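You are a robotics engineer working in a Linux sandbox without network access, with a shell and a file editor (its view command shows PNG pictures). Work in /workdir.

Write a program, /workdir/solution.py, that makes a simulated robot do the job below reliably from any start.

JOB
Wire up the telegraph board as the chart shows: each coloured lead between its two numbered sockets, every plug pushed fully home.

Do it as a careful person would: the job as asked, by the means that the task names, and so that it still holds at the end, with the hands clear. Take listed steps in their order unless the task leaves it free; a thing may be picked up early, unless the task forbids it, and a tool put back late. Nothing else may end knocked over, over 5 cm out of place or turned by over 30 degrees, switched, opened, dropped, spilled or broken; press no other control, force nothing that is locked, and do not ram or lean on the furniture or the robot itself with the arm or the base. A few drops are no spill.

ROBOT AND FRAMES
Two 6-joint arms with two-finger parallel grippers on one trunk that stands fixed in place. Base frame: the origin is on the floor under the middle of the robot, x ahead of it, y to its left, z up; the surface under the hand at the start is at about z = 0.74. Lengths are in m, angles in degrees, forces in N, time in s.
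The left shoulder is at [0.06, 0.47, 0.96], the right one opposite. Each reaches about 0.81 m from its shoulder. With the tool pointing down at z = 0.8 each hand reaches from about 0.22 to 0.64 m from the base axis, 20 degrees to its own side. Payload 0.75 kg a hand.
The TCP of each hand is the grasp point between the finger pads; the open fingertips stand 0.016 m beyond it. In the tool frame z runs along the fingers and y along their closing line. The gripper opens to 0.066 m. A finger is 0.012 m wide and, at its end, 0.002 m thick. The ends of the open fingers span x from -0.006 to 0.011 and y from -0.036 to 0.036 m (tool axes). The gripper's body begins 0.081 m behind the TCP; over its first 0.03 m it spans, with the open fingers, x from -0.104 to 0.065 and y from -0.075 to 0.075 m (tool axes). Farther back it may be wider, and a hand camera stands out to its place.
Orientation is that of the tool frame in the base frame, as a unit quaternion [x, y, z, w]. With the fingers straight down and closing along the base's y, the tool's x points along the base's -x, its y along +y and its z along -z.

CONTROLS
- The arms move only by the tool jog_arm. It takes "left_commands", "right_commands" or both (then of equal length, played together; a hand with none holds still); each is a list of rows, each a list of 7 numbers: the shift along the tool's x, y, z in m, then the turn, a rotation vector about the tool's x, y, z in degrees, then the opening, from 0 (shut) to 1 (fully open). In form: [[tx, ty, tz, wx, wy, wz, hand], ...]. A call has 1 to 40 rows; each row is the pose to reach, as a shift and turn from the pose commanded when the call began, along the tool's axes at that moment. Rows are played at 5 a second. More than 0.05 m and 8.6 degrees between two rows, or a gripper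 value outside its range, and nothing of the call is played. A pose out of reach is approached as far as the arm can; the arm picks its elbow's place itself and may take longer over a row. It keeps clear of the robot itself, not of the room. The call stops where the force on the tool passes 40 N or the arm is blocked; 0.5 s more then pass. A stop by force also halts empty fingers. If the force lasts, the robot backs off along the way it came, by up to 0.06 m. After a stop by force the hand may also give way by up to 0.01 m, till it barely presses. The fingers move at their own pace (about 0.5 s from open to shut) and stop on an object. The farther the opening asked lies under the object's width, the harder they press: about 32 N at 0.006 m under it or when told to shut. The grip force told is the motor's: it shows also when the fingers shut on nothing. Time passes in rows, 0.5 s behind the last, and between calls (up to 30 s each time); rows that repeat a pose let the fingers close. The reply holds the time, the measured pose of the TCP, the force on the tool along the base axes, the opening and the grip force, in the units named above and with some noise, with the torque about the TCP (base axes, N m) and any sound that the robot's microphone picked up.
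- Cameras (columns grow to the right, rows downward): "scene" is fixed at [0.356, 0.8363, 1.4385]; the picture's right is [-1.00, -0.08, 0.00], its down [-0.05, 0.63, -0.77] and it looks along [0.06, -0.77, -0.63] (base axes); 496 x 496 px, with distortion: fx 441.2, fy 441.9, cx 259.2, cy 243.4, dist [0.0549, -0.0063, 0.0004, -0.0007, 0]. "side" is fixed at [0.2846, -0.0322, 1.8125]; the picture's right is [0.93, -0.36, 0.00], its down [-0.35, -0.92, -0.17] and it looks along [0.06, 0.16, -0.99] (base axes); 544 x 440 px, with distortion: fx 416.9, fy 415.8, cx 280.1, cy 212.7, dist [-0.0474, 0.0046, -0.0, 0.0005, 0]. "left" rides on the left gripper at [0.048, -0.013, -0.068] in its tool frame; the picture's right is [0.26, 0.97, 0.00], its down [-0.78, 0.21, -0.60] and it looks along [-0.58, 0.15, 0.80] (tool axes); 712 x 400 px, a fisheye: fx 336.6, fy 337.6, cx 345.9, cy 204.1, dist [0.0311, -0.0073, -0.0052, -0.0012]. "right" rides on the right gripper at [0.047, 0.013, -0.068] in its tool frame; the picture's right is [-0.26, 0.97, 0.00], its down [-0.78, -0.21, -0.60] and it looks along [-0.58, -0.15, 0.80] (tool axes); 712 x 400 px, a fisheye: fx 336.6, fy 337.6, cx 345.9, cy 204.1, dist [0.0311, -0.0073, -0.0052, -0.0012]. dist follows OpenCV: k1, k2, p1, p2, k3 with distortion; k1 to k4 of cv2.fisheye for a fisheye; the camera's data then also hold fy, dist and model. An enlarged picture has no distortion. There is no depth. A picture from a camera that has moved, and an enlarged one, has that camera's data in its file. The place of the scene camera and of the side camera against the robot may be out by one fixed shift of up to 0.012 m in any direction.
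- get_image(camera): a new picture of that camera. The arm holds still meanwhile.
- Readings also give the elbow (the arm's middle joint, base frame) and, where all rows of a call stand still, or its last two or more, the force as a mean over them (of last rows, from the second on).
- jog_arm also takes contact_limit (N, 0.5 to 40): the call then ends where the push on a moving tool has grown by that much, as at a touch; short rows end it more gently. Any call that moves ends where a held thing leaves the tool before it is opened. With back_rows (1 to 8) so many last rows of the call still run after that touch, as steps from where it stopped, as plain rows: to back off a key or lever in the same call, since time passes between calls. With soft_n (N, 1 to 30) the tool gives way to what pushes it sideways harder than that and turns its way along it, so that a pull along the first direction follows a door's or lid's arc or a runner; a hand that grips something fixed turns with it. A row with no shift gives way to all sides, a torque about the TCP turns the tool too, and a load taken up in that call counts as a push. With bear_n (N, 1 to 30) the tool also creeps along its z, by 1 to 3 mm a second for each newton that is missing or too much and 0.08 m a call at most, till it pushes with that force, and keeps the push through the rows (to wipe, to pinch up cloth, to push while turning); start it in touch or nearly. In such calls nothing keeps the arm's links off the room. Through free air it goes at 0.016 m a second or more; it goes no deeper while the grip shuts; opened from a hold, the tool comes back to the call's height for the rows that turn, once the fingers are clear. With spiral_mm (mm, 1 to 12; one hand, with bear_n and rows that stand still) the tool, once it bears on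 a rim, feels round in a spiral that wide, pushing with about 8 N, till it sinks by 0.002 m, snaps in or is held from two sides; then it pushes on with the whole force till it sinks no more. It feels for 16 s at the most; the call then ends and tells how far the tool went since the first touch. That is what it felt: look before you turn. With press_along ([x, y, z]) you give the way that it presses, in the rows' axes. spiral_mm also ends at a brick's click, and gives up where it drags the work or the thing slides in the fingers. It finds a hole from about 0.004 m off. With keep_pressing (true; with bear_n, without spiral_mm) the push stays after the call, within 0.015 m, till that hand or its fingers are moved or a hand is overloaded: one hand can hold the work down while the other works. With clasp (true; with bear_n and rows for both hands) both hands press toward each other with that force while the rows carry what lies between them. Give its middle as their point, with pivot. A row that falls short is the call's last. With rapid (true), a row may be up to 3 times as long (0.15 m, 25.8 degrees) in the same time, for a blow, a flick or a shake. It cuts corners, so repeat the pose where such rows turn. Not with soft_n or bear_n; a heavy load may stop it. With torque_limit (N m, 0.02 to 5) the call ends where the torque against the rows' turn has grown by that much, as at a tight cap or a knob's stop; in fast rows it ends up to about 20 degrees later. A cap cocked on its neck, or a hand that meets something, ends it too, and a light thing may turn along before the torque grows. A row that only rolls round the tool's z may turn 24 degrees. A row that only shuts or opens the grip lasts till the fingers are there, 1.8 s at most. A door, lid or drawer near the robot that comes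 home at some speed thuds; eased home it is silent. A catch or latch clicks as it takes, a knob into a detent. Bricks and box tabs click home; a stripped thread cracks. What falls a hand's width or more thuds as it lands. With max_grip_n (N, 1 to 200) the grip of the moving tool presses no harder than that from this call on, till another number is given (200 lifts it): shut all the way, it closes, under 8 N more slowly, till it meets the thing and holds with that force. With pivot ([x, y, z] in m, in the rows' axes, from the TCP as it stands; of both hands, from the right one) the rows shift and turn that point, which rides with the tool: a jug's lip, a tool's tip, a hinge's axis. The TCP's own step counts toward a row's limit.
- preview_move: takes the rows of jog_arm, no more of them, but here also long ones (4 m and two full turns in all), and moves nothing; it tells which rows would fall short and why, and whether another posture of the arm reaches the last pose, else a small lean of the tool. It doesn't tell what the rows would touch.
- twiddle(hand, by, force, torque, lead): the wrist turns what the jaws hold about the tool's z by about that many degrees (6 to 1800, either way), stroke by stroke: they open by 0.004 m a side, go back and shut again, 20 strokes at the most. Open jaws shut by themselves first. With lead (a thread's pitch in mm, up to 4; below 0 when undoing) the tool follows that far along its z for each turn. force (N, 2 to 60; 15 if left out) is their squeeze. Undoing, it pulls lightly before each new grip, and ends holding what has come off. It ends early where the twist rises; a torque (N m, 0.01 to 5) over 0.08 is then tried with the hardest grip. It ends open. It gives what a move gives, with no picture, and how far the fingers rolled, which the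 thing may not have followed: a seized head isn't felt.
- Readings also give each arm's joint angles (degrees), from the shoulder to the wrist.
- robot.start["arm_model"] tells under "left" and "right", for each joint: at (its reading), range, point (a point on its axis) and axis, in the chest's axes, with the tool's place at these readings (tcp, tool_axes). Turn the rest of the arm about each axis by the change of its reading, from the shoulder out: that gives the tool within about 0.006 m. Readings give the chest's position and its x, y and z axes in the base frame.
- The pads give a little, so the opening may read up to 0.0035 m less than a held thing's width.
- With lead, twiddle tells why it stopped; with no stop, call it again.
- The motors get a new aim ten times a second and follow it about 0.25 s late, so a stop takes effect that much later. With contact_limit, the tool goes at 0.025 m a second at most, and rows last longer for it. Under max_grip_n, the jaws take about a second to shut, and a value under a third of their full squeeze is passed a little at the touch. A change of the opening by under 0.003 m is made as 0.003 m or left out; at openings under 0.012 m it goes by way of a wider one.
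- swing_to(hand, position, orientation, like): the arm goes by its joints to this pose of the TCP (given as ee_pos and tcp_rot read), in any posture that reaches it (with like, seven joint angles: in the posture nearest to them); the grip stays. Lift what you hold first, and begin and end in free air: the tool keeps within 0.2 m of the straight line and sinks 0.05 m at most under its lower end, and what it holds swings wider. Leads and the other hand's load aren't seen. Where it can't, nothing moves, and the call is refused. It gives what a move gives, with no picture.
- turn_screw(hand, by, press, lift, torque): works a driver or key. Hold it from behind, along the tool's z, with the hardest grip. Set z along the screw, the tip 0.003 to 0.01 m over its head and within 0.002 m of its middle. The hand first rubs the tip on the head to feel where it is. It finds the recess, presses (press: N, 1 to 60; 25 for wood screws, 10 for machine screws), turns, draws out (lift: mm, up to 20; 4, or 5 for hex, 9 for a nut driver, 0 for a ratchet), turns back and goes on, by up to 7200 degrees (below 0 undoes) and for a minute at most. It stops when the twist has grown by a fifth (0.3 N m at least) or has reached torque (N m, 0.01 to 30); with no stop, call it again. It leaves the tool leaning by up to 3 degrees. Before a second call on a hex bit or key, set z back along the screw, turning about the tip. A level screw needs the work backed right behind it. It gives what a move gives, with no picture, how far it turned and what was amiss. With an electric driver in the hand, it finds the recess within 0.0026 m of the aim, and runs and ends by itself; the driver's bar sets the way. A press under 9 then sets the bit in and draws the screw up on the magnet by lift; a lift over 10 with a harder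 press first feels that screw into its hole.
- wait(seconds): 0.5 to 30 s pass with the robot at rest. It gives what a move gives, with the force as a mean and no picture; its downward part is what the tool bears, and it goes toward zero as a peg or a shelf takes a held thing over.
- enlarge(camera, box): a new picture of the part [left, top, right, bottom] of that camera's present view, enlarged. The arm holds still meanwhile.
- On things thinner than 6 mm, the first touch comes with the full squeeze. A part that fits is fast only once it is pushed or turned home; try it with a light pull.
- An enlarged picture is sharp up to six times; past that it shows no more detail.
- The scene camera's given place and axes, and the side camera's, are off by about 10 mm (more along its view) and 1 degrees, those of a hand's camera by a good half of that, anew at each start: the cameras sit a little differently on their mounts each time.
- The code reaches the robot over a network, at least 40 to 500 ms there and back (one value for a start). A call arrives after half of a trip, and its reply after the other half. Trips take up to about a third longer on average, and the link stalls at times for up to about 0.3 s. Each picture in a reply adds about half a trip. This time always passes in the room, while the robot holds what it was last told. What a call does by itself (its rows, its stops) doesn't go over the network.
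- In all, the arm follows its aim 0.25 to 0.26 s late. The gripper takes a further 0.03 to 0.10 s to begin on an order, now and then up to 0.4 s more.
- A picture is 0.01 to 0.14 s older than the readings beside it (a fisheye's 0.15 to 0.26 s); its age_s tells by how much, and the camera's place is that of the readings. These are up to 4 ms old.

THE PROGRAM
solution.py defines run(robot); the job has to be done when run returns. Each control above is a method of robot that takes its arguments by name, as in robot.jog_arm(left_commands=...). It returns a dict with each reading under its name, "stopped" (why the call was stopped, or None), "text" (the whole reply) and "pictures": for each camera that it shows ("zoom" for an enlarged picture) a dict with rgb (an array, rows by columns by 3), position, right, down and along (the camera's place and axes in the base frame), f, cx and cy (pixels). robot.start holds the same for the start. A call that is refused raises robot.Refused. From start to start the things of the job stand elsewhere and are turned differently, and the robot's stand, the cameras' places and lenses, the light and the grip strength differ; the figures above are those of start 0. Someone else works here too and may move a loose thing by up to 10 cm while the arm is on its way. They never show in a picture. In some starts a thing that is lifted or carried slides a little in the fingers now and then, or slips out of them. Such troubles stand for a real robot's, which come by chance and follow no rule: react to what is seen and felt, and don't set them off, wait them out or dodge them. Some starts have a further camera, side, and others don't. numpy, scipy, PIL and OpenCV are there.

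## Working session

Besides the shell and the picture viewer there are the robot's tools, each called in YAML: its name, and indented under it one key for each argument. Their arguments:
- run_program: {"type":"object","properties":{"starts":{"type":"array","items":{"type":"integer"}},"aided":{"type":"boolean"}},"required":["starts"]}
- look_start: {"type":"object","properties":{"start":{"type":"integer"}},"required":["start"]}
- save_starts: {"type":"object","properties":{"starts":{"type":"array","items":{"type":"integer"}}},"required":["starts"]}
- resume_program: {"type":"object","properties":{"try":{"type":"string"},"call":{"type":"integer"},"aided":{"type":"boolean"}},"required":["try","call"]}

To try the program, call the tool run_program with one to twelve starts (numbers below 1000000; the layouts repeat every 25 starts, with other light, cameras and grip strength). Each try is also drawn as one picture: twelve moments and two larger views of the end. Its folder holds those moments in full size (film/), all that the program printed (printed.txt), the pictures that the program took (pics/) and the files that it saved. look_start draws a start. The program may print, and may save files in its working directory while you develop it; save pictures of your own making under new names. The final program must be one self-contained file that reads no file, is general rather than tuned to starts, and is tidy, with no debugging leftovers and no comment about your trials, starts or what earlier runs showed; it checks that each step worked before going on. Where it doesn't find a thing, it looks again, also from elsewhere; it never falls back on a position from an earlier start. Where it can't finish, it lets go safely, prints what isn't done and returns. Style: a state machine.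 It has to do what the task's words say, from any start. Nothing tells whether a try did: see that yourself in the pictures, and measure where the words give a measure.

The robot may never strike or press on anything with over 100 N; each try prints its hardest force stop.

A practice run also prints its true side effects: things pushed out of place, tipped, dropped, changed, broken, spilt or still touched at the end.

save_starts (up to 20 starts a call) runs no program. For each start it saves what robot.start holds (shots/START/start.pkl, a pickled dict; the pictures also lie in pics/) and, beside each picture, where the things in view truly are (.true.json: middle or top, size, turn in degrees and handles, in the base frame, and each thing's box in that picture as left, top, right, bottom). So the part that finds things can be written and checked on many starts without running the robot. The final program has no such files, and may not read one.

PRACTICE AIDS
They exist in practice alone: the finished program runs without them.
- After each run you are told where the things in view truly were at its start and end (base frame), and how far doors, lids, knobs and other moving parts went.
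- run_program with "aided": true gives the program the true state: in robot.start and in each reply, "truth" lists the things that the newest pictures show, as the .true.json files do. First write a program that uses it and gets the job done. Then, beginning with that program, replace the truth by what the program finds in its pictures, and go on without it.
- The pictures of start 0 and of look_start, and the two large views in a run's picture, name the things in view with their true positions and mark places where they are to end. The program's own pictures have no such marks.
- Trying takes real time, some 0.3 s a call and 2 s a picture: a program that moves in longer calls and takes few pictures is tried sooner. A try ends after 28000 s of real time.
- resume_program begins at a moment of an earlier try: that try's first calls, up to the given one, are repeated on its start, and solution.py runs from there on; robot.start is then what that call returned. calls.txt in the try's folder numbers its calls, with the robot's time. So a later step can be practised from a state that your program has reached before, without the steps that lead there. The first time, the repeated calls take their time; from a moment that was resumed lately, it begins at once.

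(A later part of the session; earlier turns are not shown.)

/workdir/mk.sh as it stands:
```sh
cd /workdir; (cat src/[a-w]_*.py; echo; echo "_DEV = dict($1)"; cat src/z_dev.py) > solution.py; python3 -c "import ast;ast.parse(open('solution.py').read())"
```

```bash
cd /workdir && cat src/f_plan.py; cat src/z_dev.py
```

```text
# ---------------------------------------------------------------- planning

GRASP_WIDTH, VIEW_WIDTH = 0.028, 0.05
GRIP_POINT = np.array([-0.0145, 0.0, 0.0])  # on the plug's axis
PAD_END = np.array([FINGER_MIDDLE, 0.0, FINGER_END])
HOVER, CARRY_HEIGHT, STANDOFF = 0.04, 0.07, PIN_LENGTH + 0.02
HANGING_HEIGHT = CORD_LENGTH + 0.11  # of a plug whose whole lead hangs clear of the table
TILTS = (22, 28, 18, 35)
LEAD_ORDER = ("white", "green", "blue", "yellow", "red")

# A pinch is a place along a plug, with the opening that the fingers come down with. A plug that is
# hemmed in is taken by its rear, its cord's end or its pin, and only to be laid down in a free spot.
Pinch = namedtuple("Pinch", "part x opening cost")
PINCHES = [Pinch(part, GRIP_POINT[0] - back, opening, cost + 30 * (GRASP_WIDTH - opening))
           for part, back, cost in (("body", 0, 0), ("body", 0.003, 0.12), ("body", 0.006, 0.3), ("rear", 0.01, 0.8))
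           for opening in (GRASP_WIDTH, 0.023, 0.019)]
PINCHES += [Pinch("cord", -0.04, 0.018, 1.2), Pinch("cord", -0.04, 0.012, 1.6),
            Pinch("pin", 0.012, 0.014, 1.4), Pinch("pin", 0.012, 0.01, 1.7)]
# With a turn of 180 the hand faces the plug's cord.
Grip = namedtuple("Grip", "arm tilt lean turn pinch", defaults=[PINCHES[0]])
Plan = namedtuple("Plan", "cost plug grip socket spot")  # to a socket, or else to a spot on the table


def grasp_pose(grip, plug):
    """The tool's pose around a lying plug, tilted against the plug's axis, with the fingertips just off the table."""
    slope = np.degrees(np.arcsin(plug.R[2, 0])) * level(grip.turn)[0]
    R = attitude(heading_of(plug.R[:, 0]) + grip.turn, grip.tilt + slope, grip.lean)
    lowest = ((both_fingers(FINGERTIP, grip.pinch.opening) - PAD_END) @ R[2]).min()
    depth = (0.0005 - PLUG_RADIUS - lowest) / R[2, 2]
    return Pose(plug.outward([grip.pinch.x, 0, 0]) + depth * R[:, 2] - R @ PAD_END, R)


def drawn_back(tool, distance):
    return tool.shifted(-distance * tool.R[:, 2])


def squeezed(held):
    """A plug's pose in the tool's frame once the pads have centred it and lined it up."""
    x, y = unit(held.R[:, 0] * [1, 0, 1]), np.array([0.0, 1.0, 0.0])
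    R = np.stack([x, y, np.cross(x, y)], 1)
    return Pose(held.outward(GRIP_POINT) * [1, 0, 1] - R @ GRIP_POINT, R)


def usual_hold(tilt):
    plug = Pose(np.zeros(3), np.eye(3))
    return squeezed(grasp_pose(Grip(None, tilt, 0, 0), plug).inverse())


def socket_pose(socket, held, lean, gap, rise=0.0, aside=0.0):
    """The tool's pose that has a held plug in line with a socket, a gap short of home."""
    return socket @ Pose([-gap, aside, rise], about([1, 0, 0], lean)) @ held.inverse()


def peek(arm, held, socket, lean):
    """How far aside a held plug should wait before a socket for the camera to see enough of the ring."""
    def cost(aside):
        tool, ring = socket_pose(socket, held, lean, STANDOFF, aside=aside), socket.outward(RING_RADIUS * SPOKES)
        sight = Sight(arm, tool, arm.lens)
        seen = sight.shows(ring, 0.016) & ~sight.behind((tool @ held).outward(PLUG_HULL), ring, 0.02)
        return 12 * abs(aside) - min(seen.mean(), 0.5)

    return min(np.linspace(-0.012, 0.012, 9), key=cost)


class Planner:
    """Chooses hands, grips and places by what the arms can reach and what is in the way."""

    def __init__(self, board, table):
        self.board, self.table = board, table
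        self.approaches = {}

    def bow(self, sockets):
        """Where a lead's cord will run, seen from above, once it is in these two sockets."""
        (a, b), t = SOCKET_ROW[sockets], np.linspace(0, 1, 60)
        x = PLUG_TAIL[0] - 1.7 * np.sqrt(max(0.0, CORD_LENGTH ** 2 - (a - b) ** 2)) * t * (1 - t)
        return self.board.face.outward(np.c_[x, a + (b - a) * t * t * (3 - 2 * t), 0 * t])[:, :2]

    def order(self, wiring):
        """The leads in their usual order, unless that puts cords over both loose plugs of a later one."""
        bows = {colour: self.bow(np.array(wiring) == colour) for colour in LEAD_ORDER}

        def covered(colour, earlier):
            gaps = [min(np.linalg.norm(bows[other] - place[:2], axis=1).min() for other in earlier)
                    for place in self.table.last_seen[colour]]
            return ramp(max(gaps, default=1), 0.026, 0.012)

        def cost(order):
            swaps = sum(LEAD_ORDER.index(a) > LEAD_ORDER.index(b) for a, b in itertools.combinations(order, 2))
            return 0.28 * swaps + sum(covered(order[k], order[:k]) for k in range(1, len(order)))

        return min(itertools.permutations(LEAD_ORDER), key=cost)

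    def vantage(self, arm, target, distance, tilts=(-5, 5, -15, 15, 25, 35), sight=PAD_END):
        """A pose whose camera sees a target from this distance, in line with a point of the tool."""
        for tilt, heading in itertools.product(tilts, (0, -20, -40, -60)):
            R = attitude(heading * arm.side, tilt)
            pose = Pose(target - R @ (arm.mount.p + distance * unit(sight - arm.mount.p)), R)
            if arm.ease(pose) > 0.3 and self.board.clearance(pose, FULL_OPENING) > 0.02:
                return pose
        return None

    def approach(self, arm, held, index):
        """The cost of bringing a held plug to a socket, and the lean to do it with."""
        options = [(np.inf, 0)]
        for lean in range(-25, 26, 5):
            poses = [socket_pose(self.board.socket(index), held, lean, *where)
                     for where in ((0, 0), (-0.012, 0), (0.06, 0.033))]
            ease = min(map(arm.ease, poses))
            if ease > 0.1 and self.board.clearance(poses[0], GRASP_WIDTH) > 0.004:
                options.append((3 * (1 - ease) ** 2 + (lean / 20) ** 2, lean))
        return min(options)

    def usual_approach(self, arm, tilt, index):
        if (arm, tilt, index) not in self.approaches:
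            self.approaches[arm, tilt, index] = self.approach(arm, usual_hold(tilt), index)
        return self.approaches[arm, tilt, index]

    def grip_cost(self, grip, plug, least_ease=0.12):
        tool = grasp_pose(grip, plug)
        ease = grip.arm.ease(tool)
        if ease < least_ease or grip.arm.ease(drawn_back(tool, HOVER)) < least_ease:
            return np.inf
        if self.board.clearance(tool, grip.pinch.opening) < 0.004:
            return np.inf
        return 1.5 * (1 - ease) ** 2 + 0.03 * abs(grip.tilt - TILTS[0]) + 0.12 * abs(grip.lean) + grip.turn / 180

    def clutter_cost(self, plug, pinch=PINCHES[0]):
        """How much lies where the fingers would come down and shut beside a plug; other plugs count most."""
        along, aside = pinch.x + np.linspace(-0.007, 0.007, 8), np.arange(0.0085, pinch.opening / 2 + 0.004, 0.001)
        cost = 0.0
        for side in (-1, 1):
            zone = plug.outward(patch(along, side * aside))
            cost += np.sort(self.table.clutter_at(zone)[1:], axis=None)[-5:].sum() / 5
            cost += 2 * any(near_body(other, zone, 0.016, PLUG_RADIUS).any() for other in self.table.plugs
                            if np.linalg.norm(other.outward(PLUG_MIDDLE) - plug.outward(PLUG_MIDDLE)) > 0.007)
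        return cost

    def best_pinch(self, grip, plug, strays, failures):
        """The grip with the pinch that has most room, catches no other lead, and has failed least."""
        def crowding(back, front, aside):
            within = (strays[:, 0] > back) & (strays[:, 0] < front) & (np.abs(strays[:, 1]) < aside)
            return min(1.0, within.sum() / 25)

        def cost(pinch):
            if pinch.part in ("body", "rear"):
                risk = 2 * crowding(pinch.x - 0.01, pinch.x + 0.007, pinch.opening / 2) + crowding(-0.03, 0, 0.004)
            else:
                risk = 5 * crowding(pinch.x - 0.01, pinch.x + 0.013, pinch.opening / 2)
            return (self.grip_cost(grip._replace(pinch=pinch), plug, 0) + self.clutter_cost(plug, pinch)
                    + risk + pinch.cost + failures[pinch.part])

        return grip._replace(pinch=min(PINCHES, key=cost))

    def aloft(self, arm, held, x, y, height):
        """A pose from which a held lead hangs down over this place before the board, or as near as the arm gets."""
        high = ramp(height, 0.14, HANGING_HEIGHT)
        R = attitude(-arm.side * (35 + 15 * high), 28 + 40 * high)
        overhang = np.r_[R[:2] @ held.outward(1.8 * PLUG_TAIL), R[2] @ PAD_END]
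        pose = Pose(self.board.face.outward([x, y, height - SOCKET_HEIGHT]) - overhang, R)
        shifts = [more * way for more in np.arange(0, 0.3, 0.01) for way in (level(90 * arm.side), level(0))]
        return max(map(pose.shifted, shifts), key=lambda pose: min(arm.ease(pose), 0.2))

    def goal_of(self, plan):
        """How far along the board a plan takes its plug."""
        return self.board.face.inward(plan.spot.p)[1] if plan.spot else SOCKET_ROW[plan.socket]

    def landing(self, plan, sockets):
        """A clear place for a lead's free plug, from which the cord runs in an easy bow to the held one's goal."""
        goal, own = self.goal_of(plan), next(SOCKET_ROW[index] for index in sockets if index != plan.socket)
        bed = patch(np.arange(-0.035, 0.035, 0.003), np.arange(-0.025, 0.026, 0.003))

        def cost(place):
            span = self.board.face.inward(place)[1] - goal
            return (5 * self.table.clutter_at(place + bed).mean() + 2 * (span * (own - goal) < 0)
                    + 10 * max(0.0, 0.16 - abs(span), abs(span) - 0.22) + abs(span))

        places = self.board.face.outward(patch(-0.125, np.arange(-0.36, 0.37, 0.01), PLUG_RADIUS - SOCKET_HEIGHT)[:, 0])
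        return min(places[plan.grip.arm.side * places[:, 1] > -0.05], key=cost)

    def airing(self, plan, held, landing):
        """Poses that draw a lead up until it hangs free, and poses that lay it down from its free plug on."""
        arm, goal = plan.grip.arm, self.goal_of(plan)
        start, y = self.board.face.inward([plan.plug.p, landing])[:, 1]
        rise = [self.aloft(arm, held, -0.15, start, height) for height in (0.2, 0.32, HANGING_HEIGHT)]
        return rise, [self.aloft(arm, held, x, y + part * (goal - y), height) for x, part, height in (
            (-0.11, 0, HANGING_HEIGHT), (-0.12, 0, 0.35), (-0.22, 0.15, 0.26), (-0.22, 0.7, 0.16))]

    def retreat(self, plan, plug):
        """The plan that puts a held plug down at once, a little way back toward where it was taken."""
        x, y, _ = self.board.face.inward(plug.p + capped(plan.plug.p - plug.p, 0.04))
        point = self.board.face.outward([np.clip(x, -0.22, -0.07), y, PLUG_RADIUS - SOCKET_HEIGHT])
        spots = [Pose(point, about(UP, heading_of(pose.R[:, 0]))) for pose in (plug, plan.plug, self.board.face)]
        within_reach = (spot for spot in spots if self.grip_cost(plan.grip, spot, 0) < np.inf)
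        return plan._replace(spot=next(within_reach, plan.plug))

    def direct(self, plug, sockets, leans=(0, -5, 5, -10, 10)):
        """The best plan that takes a plug straight to one of these sockets, or None."""
        plans = []
        for arm, tilt in itertools.product(self.board.arms, TILTS):
            cost, index = min((self.usual_approach(arm, tilt, index)[0], index) for index in sockets)
            if cost < np.inf:
                grips = [Grip(arm, tilt, lean, 0) for lean in leans]
                plans += [Plan(cost + self.grip_cost(grip, plug), plug, grip, index, None) for grip in grips]
        return cheapest(plans)

    def onward_cost(self, spot, plug, sockets):
        """The cost of taking a plug on from a spot, where its cord may turn it aside or back as it was."""
        costs = []
        for R in (spot.R, about(UP, 45) @ spot.R, about(UP, -45) @ spot.R, about(UP, heading_of(plug.R[:, 0]))):
            plan = self.direct(Pose(spot.outward(PLUG_TAIL) - R @ PLUG_TAIL, R), sockets, leans=(0,))
            if not (plan or costs):
                return 12 + 20 * abs(spot.p[1])
            costs.append(plan.cost if plan else 3)
        return np.mean(costs)

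    def relay(self, plug, sockets, anchor, grips=None):
        """The best plan that lays a plug down where it can be taken to one of these sockets, or None."""
        if grips is None:
            grips = itertools.starmap(Grip, itertools.product(
                self.board.arms, (*TILTS, 8), (0, -5, 5, -10, 10, -15, 15), (0, 180)))
            grips = sorted(((self.grip_cost(grip, plug), grip) for grip in grips), key=lambda pair: pair[0])
            grips = [pair for pair in grips if pair[0] < np.inf][:10]
        bed = patch(np.arange(-0.045, 0.02, 0.003), np.arange(-0.015, 0.016, 0.003))
        spots = []
        for x, y, heading in itertools.product(np.arange(-0.21, -0.07, 0.02), np.arange(-0.4, 0.41, 0.02),
                                               (-30, 0, 30, heading_of(plug.R[:, 0]))):
            R = about(UP, heading)
            spot = Pose(self.board.face.outward([x, y, PLUG_RADIUS - SOCKET_HEIGHT]) - R @ PLUG_MIDDLE, R)
            if anchor is None or np.linalg.norm(spot.outward(PLUG_TAIL) - anchor) < CORD_LENGTH - 0.06:
                clutter = 2 * self.clutter_cost(spot) + 10 * self.table.clutter_at(spot.outward(bed)).mean()
                detour = 2 * np.linalg.norm(spot.p - plug.p) + abs(heading) / 200 + 10 * max(0, -0.18 - x)
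                spots.append((clutter + detour, spot))
        best = None
        for cost, spot in sorted(spots, key=lambda pair: pair[0]):
            if best and cost >= best.cost:
                break
            plan = cheapest(Plan(cost + own + self.grip_cost(grip, spot), plug, grip, None, spot)
                            for own, grip in grips)
            if plan and not (best and plan.cost >= best.cost):
                plan = plan._replace(cost=plan.cost + self.onward_cost(spot, plug, sockets))
                best = cheapest(filter(None, [best, plan]))
        return best


def cheapest(plans):
    return min((plan for plan in plans if plan.cost < np.inf), key=lambda plan: plan.cost, default=None)


# ================= development harness (not part of the final program)
import pickle as _pk, builtins as _b, time as _time, traceback as _tb, os as _os, sys as _sys
_LOG = []; _PICS = {}; _OUT = open("out.txt", "w"); _N = [0]; _SNAP = {}; _J = [None]; _NOTES = {}; _BASE = [0]
np.set_printoptions(precision=1, suppress=True, linewidth=200)
def _say(*a): _b.print(f"[{_N[0]}]", *a, file=_OUT, flush=True)
def print(*a):
    _say('!!', *a); _b.print(f"[{_N[0]}]", *a)
_call = Link.call
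def _logged(self, name, **k):
    r = _call(self, name, **k); _N[0] += 1
    _LOG.append((_N[0], name, k, {a: b for a, b in self.readings.items() if a not in ("pictures", "arm_model")}, r.get("heard"), _sys._getframe(2).f_code.co_name))
    if r.get("heard") and r["heard"] != "snap": _say("HEARD", r["heard"])
    for c, p in r["pictures"].items():
        _PICS[_N[0]] = dict({a: b for a, b in p.items() if a != "rgb"}, cam=k.get("camera"), box=k.get("box"))
    return r
Link.call = _logged
def _mm(v): return np.round(1000 * np.asarray(v), 1)
def _pl(p): return f"{_mm(p.outward(PLUG_MIDDLE)).round()} h{heading_of(p.R[:, 0]):.0f}" if p else None
def _hd(h): return f"{_mm(h.outward(GRIP_POINT))[[0, 2]]} p{np.degrees(np.arcsin(h.R[2, 0])):.1f}"
def _freeze(j):
    def A(a): return a and a.hand
    def PL(p): return p and tuple(p._replace(grip=(A(p.grip.arm), *p.grip[1:4], tuple(p.grip.pinch)), plug=_P(p.plug), spot=_P(p.spot)))
    plan = PL(j.plan)
    return dict(values=j.board.values, arm=A(j.arm), wiring=j.wiring, colour=j.colour, plan=plan, held=_P(j.held), socket=_P(j.socket), home=dict(j.home), order=j.order, tangled=set(j.tangled), stuck=dict(j.stuck), shoves=dict(j.shoves), top=j.uppermost,
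                seated={k: (PL(a), _P(p), _P(s), f) for k, (a, p, s, f) in j.seated.items()}, patience=dict(j.patience), setbacks=dict(j.setbacks), last={k: list(v) for k, v in j.table.last_seen.items()},
                arms=[(a.grey, a.lead, a.opening) for a in j.arms], clutter=(j.table.clutter * 255).astype(np.uint8)[::2, ::2], ncal=len(j.board.finger_maps))
def _P(p): return p and (p.p, p.R)
def _thaw(j, d):
    def A(h): return h and j.arms[HANDS.index(h)]
    def P(p): return p and Pose(*p)
    j.board.adopt(d['values']); j.arm = A(d['arm']); j.wiring = d['wiring']; j.colour = d['colour']; j.held = P(d['held']); j.socket = P(d['socket']); j.home = dict.fromkeys(d['home'], 0); j.order = d.get('order', LEAD_ORDER); j.tangled = set(d.get('tangled', ())); j.stuck.update(d.get('stuck', {})); j.shoves.update(d.get('shoves', {})); j.uppermost = d.get('top')
    def PL(t): c, plug, g, s, spot = t; return Plan(c, P(plug), Grip(A(g[0]), *g[1:4], Pinch(*g[4]) if len(g) > 4 else PINCHES[0]), s, P(spot))
    j.plan = d['plan'] and PL(d['plan'])
    j.seated = {k: Seat(PL(a), P(p), P(s), f[0] if f else np.array([6., -6, -2])) for k, (a, p, s, *f) in d['seated'].items()}; j.patience.update(d.get('patience', {})); j.setbacks = Counter(d['setbacks']); j.table.last_seen = d['last']
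    for a, (g, l, o) in zip(j.arms, d['arms']): a.grey, a.lead, a.opening = g, l, o
    j.table.clutter = cv2.resize(d['clutter'], j.table.SIZE[::-1]).astype(np.float32) / 255
    j.board.finger_maps = {a: None for a in j.arms[:d['ncal']]}
def _wrap(owner, name, after=None, before=None):
    f = getattr(owner, name) if not isinstance(owner, dict) else owner[name]
    def g(*a, **k):
        memo = before(*a, **k) if before else None
        r = f(*a, **k)
        if after: after(r, memo, *a, **k)
        return r
    g.__name__ = name
    if isinstance(owner, dict): owner[name] = g
    else: setattr(owner, name, g)
class _Stop(Exception): pass
def _state(name):
    def before(j):
        _SNAP[_N[0]] = name, _freeze(j)
        if _DEV.get('stop') and _DEV['stop'](j, name) or _N[0] > _DEV.get('most', 800): raise _Stop()
        if name in ('pick_up', 'lay_down'):
            p = j.plan; g = p.grip
            _say(name, j.colour, g.arm.hand[0], g[1:4], _pl(p.plug), '->', p.socket + 1 if p.spot is None else _pl(p.spot), f'cost {p.cost:.1f}')
        elif name == 'study_chart':
            _say('face', _mm(j.board.face.p), round(j.board.heading, 2))
        elif name in ('recover', 'inspect', 'finish', 'draw_free', 'pull_out'): _say(name)
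    _wrap(Job, name, None, before)
for _n in 'calibrate study_chart survey_table choose_lead find_plug pick_up examine draw_free lay_down insert confirm pull_out inspect recover finish'.split(): _state(_n)
_LAST = {}
_wrap(Job, 'survey_table', lambda r, m, j: _say('order', '' if j.order == LEAD_ORDER else '!!', j.order, [len(j.table.last_seen[c]) for c in LEAD_ORDER]))
_wrap(Job, 'examine', lambda r, m, j: _say('!! put back') if j.plan.spot is j.plan.plug else None)
def _fitted(r, m, view, guess, colour, prior):
    _LAST.setdefault('fits', []).append(r); _NOTES.setdefault(_N[0], []).append((prior.__name__, colour, _P(guess), _P(r[0]), r[1]))
_wrap(globals(), 'fit_plug', _fitted)
def _ring(r, m, view, socket, cover, margin):
    _LAST['ring'] = r and _mm(socket.inward(r.p)); _NOTES.setdefault(_N[0], []).append(('ring', None, _P(socket), _P(r), 0))
_wrap(globals(), 'fit_ring', _ring)
_wrap(Job, 'measure_hold', lambda r, m, j: _say('  hold', _hd(m), '->', _hd(j.held), f"ag {max(n[4] for n in _NOTES[_N[0]]):.2f}/{len(_NOTES[_N[0]])}"), lambda j: j.held)
_wrap(Job, 'gap', lambda r, m, j, i: _say('  gap', i + 1, _mm(r), '. ag', round(max(float(f[1]) for f in _LAST['fits'][-4:]), 2), 'ring', _LAST['ring']))
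_wrap(Job, 'grasp', lambda r, m, j, plug: _say('  grasp', j.plan.grip.pinch[:2], 'w', j.arm.width, 'off', _mm(m.outward(GRIP_POINT)), 'plug dz', _mm(plug.outward(PLUG_MIDDLE)[2] - j.board.table - PLUG_RADIUS), 'open', _mm(_LAST['open'])),
      lambda j, plug: (_LAST.update(open=j.arm.width), j.arm.pose.inverse() @ plug)[1])
_TR = []
def _creep(r, m, arm, point, goal, way, step, turn=None): _TR.append((step, arm.pose.outward(point), None, arm.force, goal, way))
_wrap(Arm, 'creep', _creep)
_wrap(Arm, 'press', lambda r, m, arm, point, force, turn=None: _TR.append((None, arm.pose.outward(_J[0].held.outward(PIN_TIP)), force, arm.force)))
def _pushed(r, m, j, drag, efforts):
    socket = j.socket
    T = np.array([socket.inward(t[1]) for t in _TR]); k = sum(t[0] is not None for t in _TR); e = np.argmin(np.abs(T[:, 0] + 0.0005))
    _say('  push', j.plan.socket + 1, 'IN' if j.tip()[0] > 0.0045 else 'JAM', 'snap' if j.link.sounds['snap'] > m else 'SILENT', 'n', k, len(T) - k, 'ring', _LAST.get('ring'), 'entry', _mm(T[e]), 'idle', drag[0].round(),
         ' '.join(f'{1000 * p[0]:.1f}/{t[3][0]:.0f}' for p, t in zip(T[max(k - 1, 0):], _TR[max(k - 1, 0):])), ('STOP ' + j.link.readings['stopped'][30:75]) if j.link.readings['stopped'] else '')
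    _TR.clear()
_wrap(Job, 'push', _pushed, lambda j, *a: j.link.sounds['snap'])
_wrap(Job, 'steer_in', None, lambda j, aim: _TR.clear())
_wrap(Job, 'take_seated', lambda r, m, j, gap: _TR.clear())
_wrap(Job, 'pull_out', lambda r, m, j: _say('  pulled', ' '.join(f'{1000 * j.socket.inward(t[1])[0]:.1f}/{t[3][0]:.0f}' for t in _TR)))
def _lowered(r, m, j, *a):
    if _DEV.get('lower'): _say('  lower', [(float(_mm(t[0])), float(_mm(t[5] @ (t[4] - t[1])))) for t in _TR])
_wrap(Job, 'lower', _lowered, lambda j, *a: _TR.clear())
def _watch(r, m, arm, *a, **k):
    if _sys._getframe(2).f_code.co_name == 'draw_free':
        if _DEV.get('film') == 1 or _DEV.get('film') and k.get('pause'): arm.link.call('get_image', camera='scene')
_wrap(Arm, 'move', _watch)
def run(robot):
    t = _time.process_time(); first = None
    try:
        if 'resume' in _DEV:
            now = robot.start; src = _DEV['resume']
            old = _pk.load(open(f'/workdir/runs/{src[0]}/log.pkl', 'rb'))
            robot.start = old['start']; j = Job(robot); j.link.readings.update(now)
            name, d = old['snap'][src[1]]; _thaw(j, d); _N[0] = src[1]
            for a in j.arms: a.read_joints()
            j.calibrate = getattr(j, src[2] if len(src) > 2 else name)
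            if _DEV.get('prepare'): _DEV['prepare'](j)
        else: j = Job(robot)
        _J[0] = j; j.run()
    except _Stop: pass
    except Exception:
        _say(_tb.format_exc()); _b.print(_tb.format_exc()[-1200:])
    finally:
        _say("cpu", _time.process_time() - t, 'home', sorted(k + 1 for k in _J[0].home), 't', _J[0].link.readings['t'])
        st = dict(robot.start); st['pictures'] = {h: dict(st['pictures'][h], rgb=np.zeros(st['pictures'][h]['rgb'].shape[:2], bool)) for h in HANDS}
        _pk.dump(dict(log=_LOG, pics=_PICS, start=st, snap=_SNAP, notes=_NOTES), open("log.pkl", "wb"))
```

```bash
cd /workdir && for r in 9013 7002 13014 8010 10020 11022 4019 12024; do echo "== $r"; cat runs/036_start$r/printed.txt; wc -l runs/036_start$r/calls.txt; done; head -5 runs/036_start9013/calls.txt; grep -n -i "block\|stop" runs/036_start9013/calls.txt | head; grep -l "blocked" runs/*/out.txt | head -30; df -h /workdir | tail -1
```

```text
== 9013
lay_down: the right arm was stopped: stopped in row 9 (right hand): the arm was blocked; the commanded pose is now the measured one
lay_down: the right arm was stopped: stopped in row 4 (right hand): the arm was blocked; the commanded pose is now the measured one
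lay_down: the right arm was stopped: stopped in row 4 (right hand): the arm was blocked; the commanded pose is now the measured one
854 runs/036_start9013/calls.txt
== 7002
pick_up: the plug is not under the hand
lay_down: the right arm was stopped: stopped in row 9 (right hand): the arm was blocked; the commanded pose is now the measured one
682 runs/036_start7002/calls.txt
== 13014
lay_down: the left arm was stopped: stopped in row 10 (left hand): the arm was blocked; the commanded pose is now the measured one
542 runs/036_start13014/calls.txt
== 8010
pick_up: something is in the fingers' way
draw_free: the left arm was stopped: stopped in row 6 (left hand): the force on the tool passed its limit at 40 N (the readings are from after the stop); the commanded pose is now the measured one
insert: the plug does not sit in the fingers as it should
648 runs/036_start8010/calls.txt
== 10020
pick_up: no hand can take the plug as it lies
pick_up: no hand can take the plug as it lies
pick_up: no hand can take the plug as it lies
pick_up: no hand can take the plug as it lies
pick_up: no hand can take the plug as it lies
pick_up: no hand can take the plug as it lies
677 runs/036_start10020/calls.txt
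== 11022
confirm: the plug has left socket 4
656 runs/036_start11022/calls.txt
== 4019
insert: the plug does not sit in the fingers as it should
607 runs/036_start4019/calls.txt
== 12024
pick_up: something is in the fingers' way
589 runs/036_start12024/calls.txt
1 3.0 s jog_arm
2 5.5 s jog_arm
3 5.8 s get_image
4 8.1 s jog_arm
5 8.4 s get_image
runs/026_start38/out.txt
runs/029_start59/out.txt
runs/030_start60/out.txt
runs/030_start61/out.txt
runs/030_start88/out.txt
runs/031_start69/out.txt
runs/034_start120/out.txt
/dev/vda        252G  6.7G   75G   9% /
```

```bash
cd /workdir && sh mk.sh "most=1400, film=2" && grep -B4 -A3 "blocked" runs/034_start120/out.txt runs/031_start69/out.txt runs/030_start6[01]/out.txt runs/030_start88/out.txt | cut -c1-220; cat tr.py; cat dbg2.py
```

```text
runs/034_start120/out.txt-[422] pick_up yellow l (28, 0, 0) [407.  84. 743.] h-42 -> 7 cost 2.9
runs/034_start120/out.txt-[431]   grasp ('body', np.float64(-0.0145)) w 0.0118 off [ 4.5 -1.2 11.7] plug dz 1.2 open 27.8
runs/034_start120/out.txt-[433]   hold [ 4.6 11.6] p28.0 -> [ 4.2 11. ] p29.2 ag 0.96/1
runs/034_start120/out.txt-[436]   hold [ 4.2 11. ] p29.2 -> [ 4.6 10.4] p29.5 ag 0.96/1
runs/034_start120/out.txt:[451]   push 7 IN snap n 7 7 ring [ 0.   0.3 -0.1] entry [-1.4  0.6 -0.1] idle 8.0 1.0/14 1.1/12 7.3/8 7.8/22 8.3/20 9.5/20 9.7/18 12.4/26 STOP the arm was blocked; the commanded pose is no
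runs/034_start120/out.txt-[455]   gap 7 -0.2 . ag 1.0 ring [-0.   0.1 -0.3]
runs/034_start120/out.txt-[459] pick_up red l (18, 0, 0) [408. 187. 743.] h-32 -> 5 cost 0.2
runs/034_start120/out.txt-[470]   grasp ('body', np.float64(-0.0145)) w 0.0118 off [-0.  -0.6 13.3] plug dz 0.4 open 27.8
--
runs/031_start69/out.txt-[157] draw_free
runs/031_start69/out.txt-[166]   hold [ 4.2 12.7] p35.5 -> [ 4.7 12.1] p35.5 ag 0.97/1
runs/031_start69/out.txt-[175]   push 8 JAM SILENT n 4 3 ring [ 0.  -0.2  0.3] entry [-0.5 -1.2 11.4] idle 3.0 -1.9/8 -0.5/4 -0.1/13 -0.1/18 
runs/031_start69/out.txt-[178]   hold [ 4.7 12.1] p35.5 -> [ 4.6 12.2] p35.8 ag 1.00/1
runs/031_start69/out.txt:[196]   push 8 IN SILENT n 7 9 ring [0.  0.3 0.1] entry [-0.4 -0.8  3.5] idle 4.0 -0.2/11 -0.2/12 0.0/17 4.3/14 5.8/15 6.5/20 7.5/20 7.9/17 8.1/22 8.3/24 STOP the arm was blocked; the commanded p
runs/031_start69/out.txt-[199]   gap 8 6.2 [-1.2 -1.4] ag 0.97 ring None
runs/031_start69/out.txt:[214]   push 8 IN SILENT n 0 7 ring None entry [ 8.3 -1.5  0.1] idle 4.0 8.3/8 8.5/16 9.7/19 9.8/22 10.0/18 11.2/14 11.2/21 STOP the arm was blocked; the commanded pose is no
runs/031_start69/out.txt-[217]   gap 8 3.1 [-0.6 -1.6] ag 0.97 ring None
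runs/031_start69/out.txt-[229]   push 8 IN snap n 0 4 ring None entry [10.2 -0.9  0. ] idle 4.0 10.2/15 10.3/21 13.0/13 13.5/24 
runs/031_start69/out.txt-[232]   gap 8 0.4 [-0.6 -1.4] ag 0.98 ring None
--
runs/030_start60/out.txt-[185] pick_up green r (28, 0, 0) [410.  36. 747.] h73 -> 8 cost 0.2
runs/030_start60/out.txt-[195]   grasp ('body', np.float64(-0.0145)) w 0.012 off [ 3.9  2.5 11.6] plug dz 0.3 open 28.0
runs/030_start60/out.txt-[197]   hold [ 4.2 11.6] p28.3 -> [ 4.5 11.2] p28.7 ag 0.92/1
runs/030_start60/out.txt-[200]   hold [ 4.5 11.2] p28.7 -> [ 4.6 10.9] p28.9 ag 1.00/1
runs/030_start60/out.txt:[224]   push 8 IN snap n 10 12 ring [ 0.   0.3 -0.2] entry [-1.1  0.4  0.9] idle 5.0 4.0/10 5.1/14 7.3/9 8.7/15 9.0/13 11.1/19 12.7/22 13.5/26 13.6/19 13.7/16 14.1/30 14.1/24 14.2/24 STOP  the ar
runs/030_start60/out.txt-[227]   gap 8 0.4 [ 0.5 -1.2] ag 0.97 ring [-0.  -0.2  0.4]
runs/030_start60/out.txt-[231] pick_up blue r (22, -5, 0) [ 486. -180.  747.] h30 -> 9 cost 0.6
runs/030_start60/out.txt-[233] pick_up blue r (28, 0, 0) [ 487. -179.  748.] h31 -> 9 cost 0.8
--
runs/030_start61/out.txt-[594] pick_up blue r (22, 0, 0) [368. -13. 746.] h81 -> [348.  39. 747.] h0 cost 0.4
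runs/030_start61/out.txt-[602]   grasp ('body', np.float64(-0.0145)) w 0.012 off [ 3.3  0.3 11.4] plug dz 0.3 open 28.0
runs/030_start61/out.txt-[604]   hold [ 5.8 10.4] p22.2 -> [ 7.3 10.3] p21.5 ag 0.89/1
runs/030_start61/out.txt-[604] lay_down blue r (22, 0, 0) [367. -11. 747.] h81 -> [348.  39. 747.] h0 cost 0.4
runs/030_start61/out.txt:[606] !! lay_down: the right arm did not get there: stopped in row 6 (right hand): the arm was blocked; the commanded pose is now the measured one
runs/030_start61/out.txt-[606] recover
runs/030_start61/out.txt-[609] lay_down blue r (22, 0, 0) [359.  -7. 808.] h-6 -> [369.  79. 747.] h30 cost 1.6
runs/030_start61/out.txt:[610] !! lay_down: the right arm did not get there: stopped in row 7 (right hand): the arm was blocked; the commanded pose is now the measured one
runs/030_start61/out.txt-[610] recover
runs/030_start61/out.txt-[613] lay_down blue r (22, 0, 0) [376.  14. 810.] h25 -> [369.  79. 747.] h30 cost 1.6
runs/030_start61/out.txt:[615] !! lay_down: the right arm did not get there: stopped in row 4 (right hand): the arm was blocked; the commanded pose is now the measured one
runs/030_start61/out.txt-[615] recover
runs/030_start61/out.txt-[618] lay_down blue r (22, 0, 0) [379.  17. 810.] h25 -> [369.  79. 747.] h30 cost 1.6
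runs/030_start61/out.txt:[620] !! lay_down: the right arm did not get there: stopped in row 4 (right hand): the arm was blocked; the commanded pose is now the measured one
runs/030_start61/out.txt-[620] recover
runs/030_start61/out.txt-[623] lay_down blue r (22, 0, 0) [379.  17. 810.] h25 -> [369.  79. 747.] h30 cost 1.6
runs/030_start61/out.txt:[625] !! lay_down: the right arm did not get there: stopped in row 4 (right hand): the arm was blocked; the commanded pose is now the measured one
runs/030_start61/out.txt-[625] recover
runs/030_start61/out.txt-[628] lay_down blue r (22, 0, 0) [378.  17. 810.] h25 -> [369.  79. 747.] h30 cost 1.6
runs/030_start61/out.txt:[630] !! lay_down: the right arm did not get there: stopped in row 4 (right hand): the arm was blocked; the commanded pose is now the measured one
runs/030_start61/out.txt-[630] recover
runs/030_start61/out.txt-[633] lay_down blue r (22, 0, 0) [379.  17. 810.] h25 -> [369.  79. 747.] h30 cost 1.6
runs/030_start61/out.txt:[635] !! lay_down: the right arm did not get there: stopped in row 4 (right hand): the arm was blocked; the commanded pose is now the measured one
runs/030_start61/out.txt-[635] recover
runs/030_start61/out.txt-[638] lay_down blue r (22, 0, 0) [379.  17. 810.] h25 -> [369.  79. 747.] h30 cost 1.6
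runs/030_start61/out.txt:[640] !! lay_down: the right arm did not get there: stopped in row 4 (right hand): the arm was blocked; the commanded pose is now the measured one
runs/030_start61/out.txt-[640] recover
runs/030_start61/out.txt-[643] lay_down blue r (22, 0, 0) [380.  18. 809.] h25 -> [369.  79. 747.] h30 cost 1.6
runs/030_start61/out.txt:[645] !! lay_down: the right arm did not get there: stopped in row 4 (right hand): the arm was blocked; the commanded pose is now the measured one
runs/030_start61/out.txt-[645] recover
runs/030_start61/out.txt-[648] lay_down blue r (22, 0, 0) [379.  18. 810.] h25 -> [369.  79. 747.] h30 cost 1.6
runs/030_start61/out.txt:[650] !! lay_down: the right arm did not get there: stopped in row 4 (right hand): the arm was blocked; the commanded pose is now the measured one
runs/030_start61/out.txt-[650] recover
runs/030_start61/out.txt-[653] lay_down blue r (22, 0, 0) [378.  17. 809.] h25 -> [369.  79. 747.] h30 cost 1.6
runs/030_start61/out.txt:[655] !! lay_down: the right arm did not get there: stopped in row 4 (right hand): the arm was blocked; the commanded pose is now the measured one
runs/030_start61/out.txt-[655] recover
runs/030_start61/out.txt-[658] lay_down blue r (22, 0, 0) [380.  19. 808.] h25 -> [369.  79. 747.] h30 cost 1.6
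runs/030_start61/out.txt:[660] !! lay_down: the right arm did not get there: stopped in row 4 (right hand): the arm was blocked; the commanded pose is now the measured one
runs/030_start61/out.txt-[660] recover
runs/030_start61/out.txt-[663] lay_down blue r (22, 0, 0) [378.  17. 810.] h25 -> [369.  79. 747.] h30 cost 1.6
runs/030_start61/out.txt:[665] !! lay_down: the right arm did not get there: stopped in row 4 (right hand): the arm was blocked; the commanded pose is now the measured one
runs/030_start61/out.txt-[665] recover
runs/030_start61/out.txt-[668] lay_down blue r (22, 0, 0) [379.  18. 809.] h25 -> [369.  79. 747.] h30 cost 1.6
runs/030_start61/out.txt:[670] !! lay_down: the right arm did not get there: stopped in row 4 (right hand): the arm was blocked; the commanded pose is now the measured one
runs/030_start61/out.txt-[670] recover
runs/030_start61/out.txt-[673] lay_down blue r (22, 0, 0) [379.  18. 809.] h25 -> [369.  79. 747.] h30 cost 1.6
runs/030_start61/out.txt:[675] !! lay_down: the right arm did not get there: stopped in row 4 (right hand): the arm was blocked; the commanded pose is now the measured one
runs/030_start61/out.txt-[675] recover
runs/030_start61/out.txt-[678] lay_down blue r (22, 0, 0) [378.  17. 810.] h25 -> [369.  79. 747.] h30 cost 1.6
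runs/030_start61/out.txt:[680] !! lay_down: the right arm did not get there: stopped in row 4 (right hand): the arm was blocked; the commanded pose is now the measured one
runs/030_start61/out.txt-[680] recover
runs/030_start61/out.txt-[683] lay_down blue r (22, 0, 0) [378.  18. 810.] h25 -> [369.  79. 747.] h30 cost 1.6
runs/030_start61/out.txt:[685] !! lay_down: the right arm did not get there: stopped in row 4 (right hand): the arm was blocked; the commanded pose is now the measured one
runs/030_start61/out.txt-[685] recover
runs/030_start61/out.txt-[688] lay_down blue r (22, 0, 0) [378.  17. 810.] h25 -> [369.  79. 747.] h30 cost 1.6
runs/030_start61/out.txt:[690] !! lay_down: the right arm did not get there: stopped in row 4 (right hand): the arm was blocked; the commanded pose is now the measured one
runs/030_start61/out.txt-[690] recover
runs/030_start61/out.txt-[693] lay_down blue r (22, 0, 0) [380.  18. 810.] h25 -> [369.  79. 747.] h30 cost 1.6
runs/030_start61/out.txt:[695] !! lay_down: the right arm did not get there: stopped in row 4 (right hand): the arm was blocked; the commanded pose is now the measured one
runs/030_start61/out.txt-[695] recover
runs/030_start61/out.txt-[698] lay_down blue r (22, 0, 0) [378.  17. 809.] h25 -> [369.  79. 747.] h30 cost 1.6
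runs/030_start61/out.txt:[700] !! lay_down: the right arm did not get there: stopped in row 4 (right hand): the arm was blocked; the commanded pose is now the measured one
runs/030_start61/out.txt-[700] recover
runs/030_start61/out.txt-[703] lay_down blue r (22, 0, 0) [377.  17. 809.] h25 -> [369.  79. 747.] h30 cost 1.6
runs/030_start61/out.txt:[705] !! lay_down: the right arm did not get there: stopped in row 4 (right hand): the arm was blocked; the commanded pose is now the measured one
runs/030_start61/out.txt-[705] recover
runs/030_start61/out.txt-[708] lay_down blue r (22, 0, 0) [379.  18. 810.] h25 -> [369.  79. 747.] h30 cost 1.6
runs/030_start61/out.txt:[710] !! lay_down: the right arm did not get there: stopped in row 4 (right hand): the arm was blocked; the commanded pose is now the measured one
runs/030_start61/out.txt-[710] recover
runs/030_start61/out.txt-[713] lay_down blue r (22, 0, 0) [378.  17. 810.] h25 -> [369.  79. 747.] h30 cost 1.6
runs/030_start61/out.txt:[715] !! lay_down: the right arm did not get there: stopped in row 4 (right hand): the arm was blocked; the commanded pose is now the measured one
runs/030_start61/out.txt-[715] recover
runs/030_start61/out.txt-[718] lay_down blue r (22, 0, 0) [379.  18. 809.] h25 -> [369.  79. 747.] h30 cost 1.6
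runs/030_start61/out.txt:[720] !! lay_down: the right arm did not get there: stopped in row 4 (right hand): the arm was blocked; the commanded pose is now the measured one
runs/030_start61/out.txt-[720] finish
runs/030_start61/out.txt-[723] !! Not done: the blue plug is not home in socket 6.
runs/030_start61/out.txt-[723] cpu 147.620612929 home [1, 2, 3, 4, 5, 7, 8, 9, 10] t 1267.7
--
runs/030_start88/out.txt-[424] pick_up yellow l (35, 0, 0) [510.  -4. 748.] h-46 -> 7 cost 1.9
runs/030_start88/out.txt-[433]   grasp ('body', np.float64(-0.0145)) w 0.0118 off [ 4.  -0.1 12.1] plug dz 3.9 open 28.1
runs/030_start88/out.txt-[435]   hold [ 4.3 11.8] p49.5 -> [ 3.3 14.3] p48.8 ag 0.80/6
runs/030_start88/out.txt-[438]   hold [ 3.3 14.3] p48.8 -> [ 2.2 16.3] p48.4 ag 0.79/6
runs/030_start88/out.txt:[456]   push 7 IN SILENT n 7 10 ring [ 0.  -0.1 -0.6] entry [0.1 0.4 0.4] idle 5.0 5.3/4 6.5/8 7.7/11 9.1/14 13.3/15 13.5/16 14.2/17 14.6/25 16.4/14 16.5/14 16.6/20 STOP the arm was blocked; the 
runs/030_start88/out.txt-[459]   gap 7 1.1 [-0.6 -1. ] ag 1.0 ring [-0.  0.  0.]
runs/030_start88/out.txt-[474]   push 7 IN snap n 0 4 ring [-0.  0.  0.] entry [12.2 -0.6  0.3] idle 5.0 12.2/13 12.3/18 13.8/17 13.9/20 
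runs/030_start88/out.txt-[477]   gap 7 -0.4 [-0.1 -0.8] ag 0.97 ring [-0.   0.5  0.1]
from dbg import *
R=Run(sys.argv[1])
for a in sys.argv[2:]:
    lo,hi=map(int,a.split('-'))
    m=max(n for n in R.notes if n<=lo and R.notes[n][-1][0]=='ring'); R.at(m); v=R.view(m); arm=v.arm
    held=squeezed(v.tool.inverse()@Pose(*R.notes[m][0][3])); ring=R.notes[m][-1]; sock=Pose(*(ring[3] or ring[2]))
    for n in range(lo,hi+1):
        R.at(n); l=R.log[n]; rows=l[2].get(arm.hand+'_commands')
        P=sock.inverse()@arm.pose@held
        print(n,l[5],1000*P.outward(PIN_TIP),'ax',np.degrees(P.R[1:,0]),'cmd',rows and 1000*(sock.R.T@arm.pose.R@np.array(rows[-1][:3])),'F',arm.reading('ft_force'),round(float(np.linalg.norm(arm.reading('ft_force')))),'T',arm.reading('ft_torque'),arm.width,l[4] or '')
    print(np.degrees(arm.q))
from dbg import *
ims=[]
for a in sys.argv[3:]:
    name,ns=a.split(':'); R=Run(name)
    for b in ns.split(','):
        if b.isdigit(): L=[int(b)]
        elif '-' in b: lo,hi=map(int,b.split('-')); L=[n for n in R.files if lo<=n<=hi and R.d['pics'][n]['cam'] in HANDS]
        else: L=[n for n in R.files if R.log[n][5]==b]
        for n in L:
            im=R.draw(n,float(sys.argv[2])); cv2.putText(im,name[-7:],(5,42),0,0.6,(255,0,255),2); ims.append(im)
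save('/workdir/v/s.png',mont(ims,int(sys.argv[1])))
```

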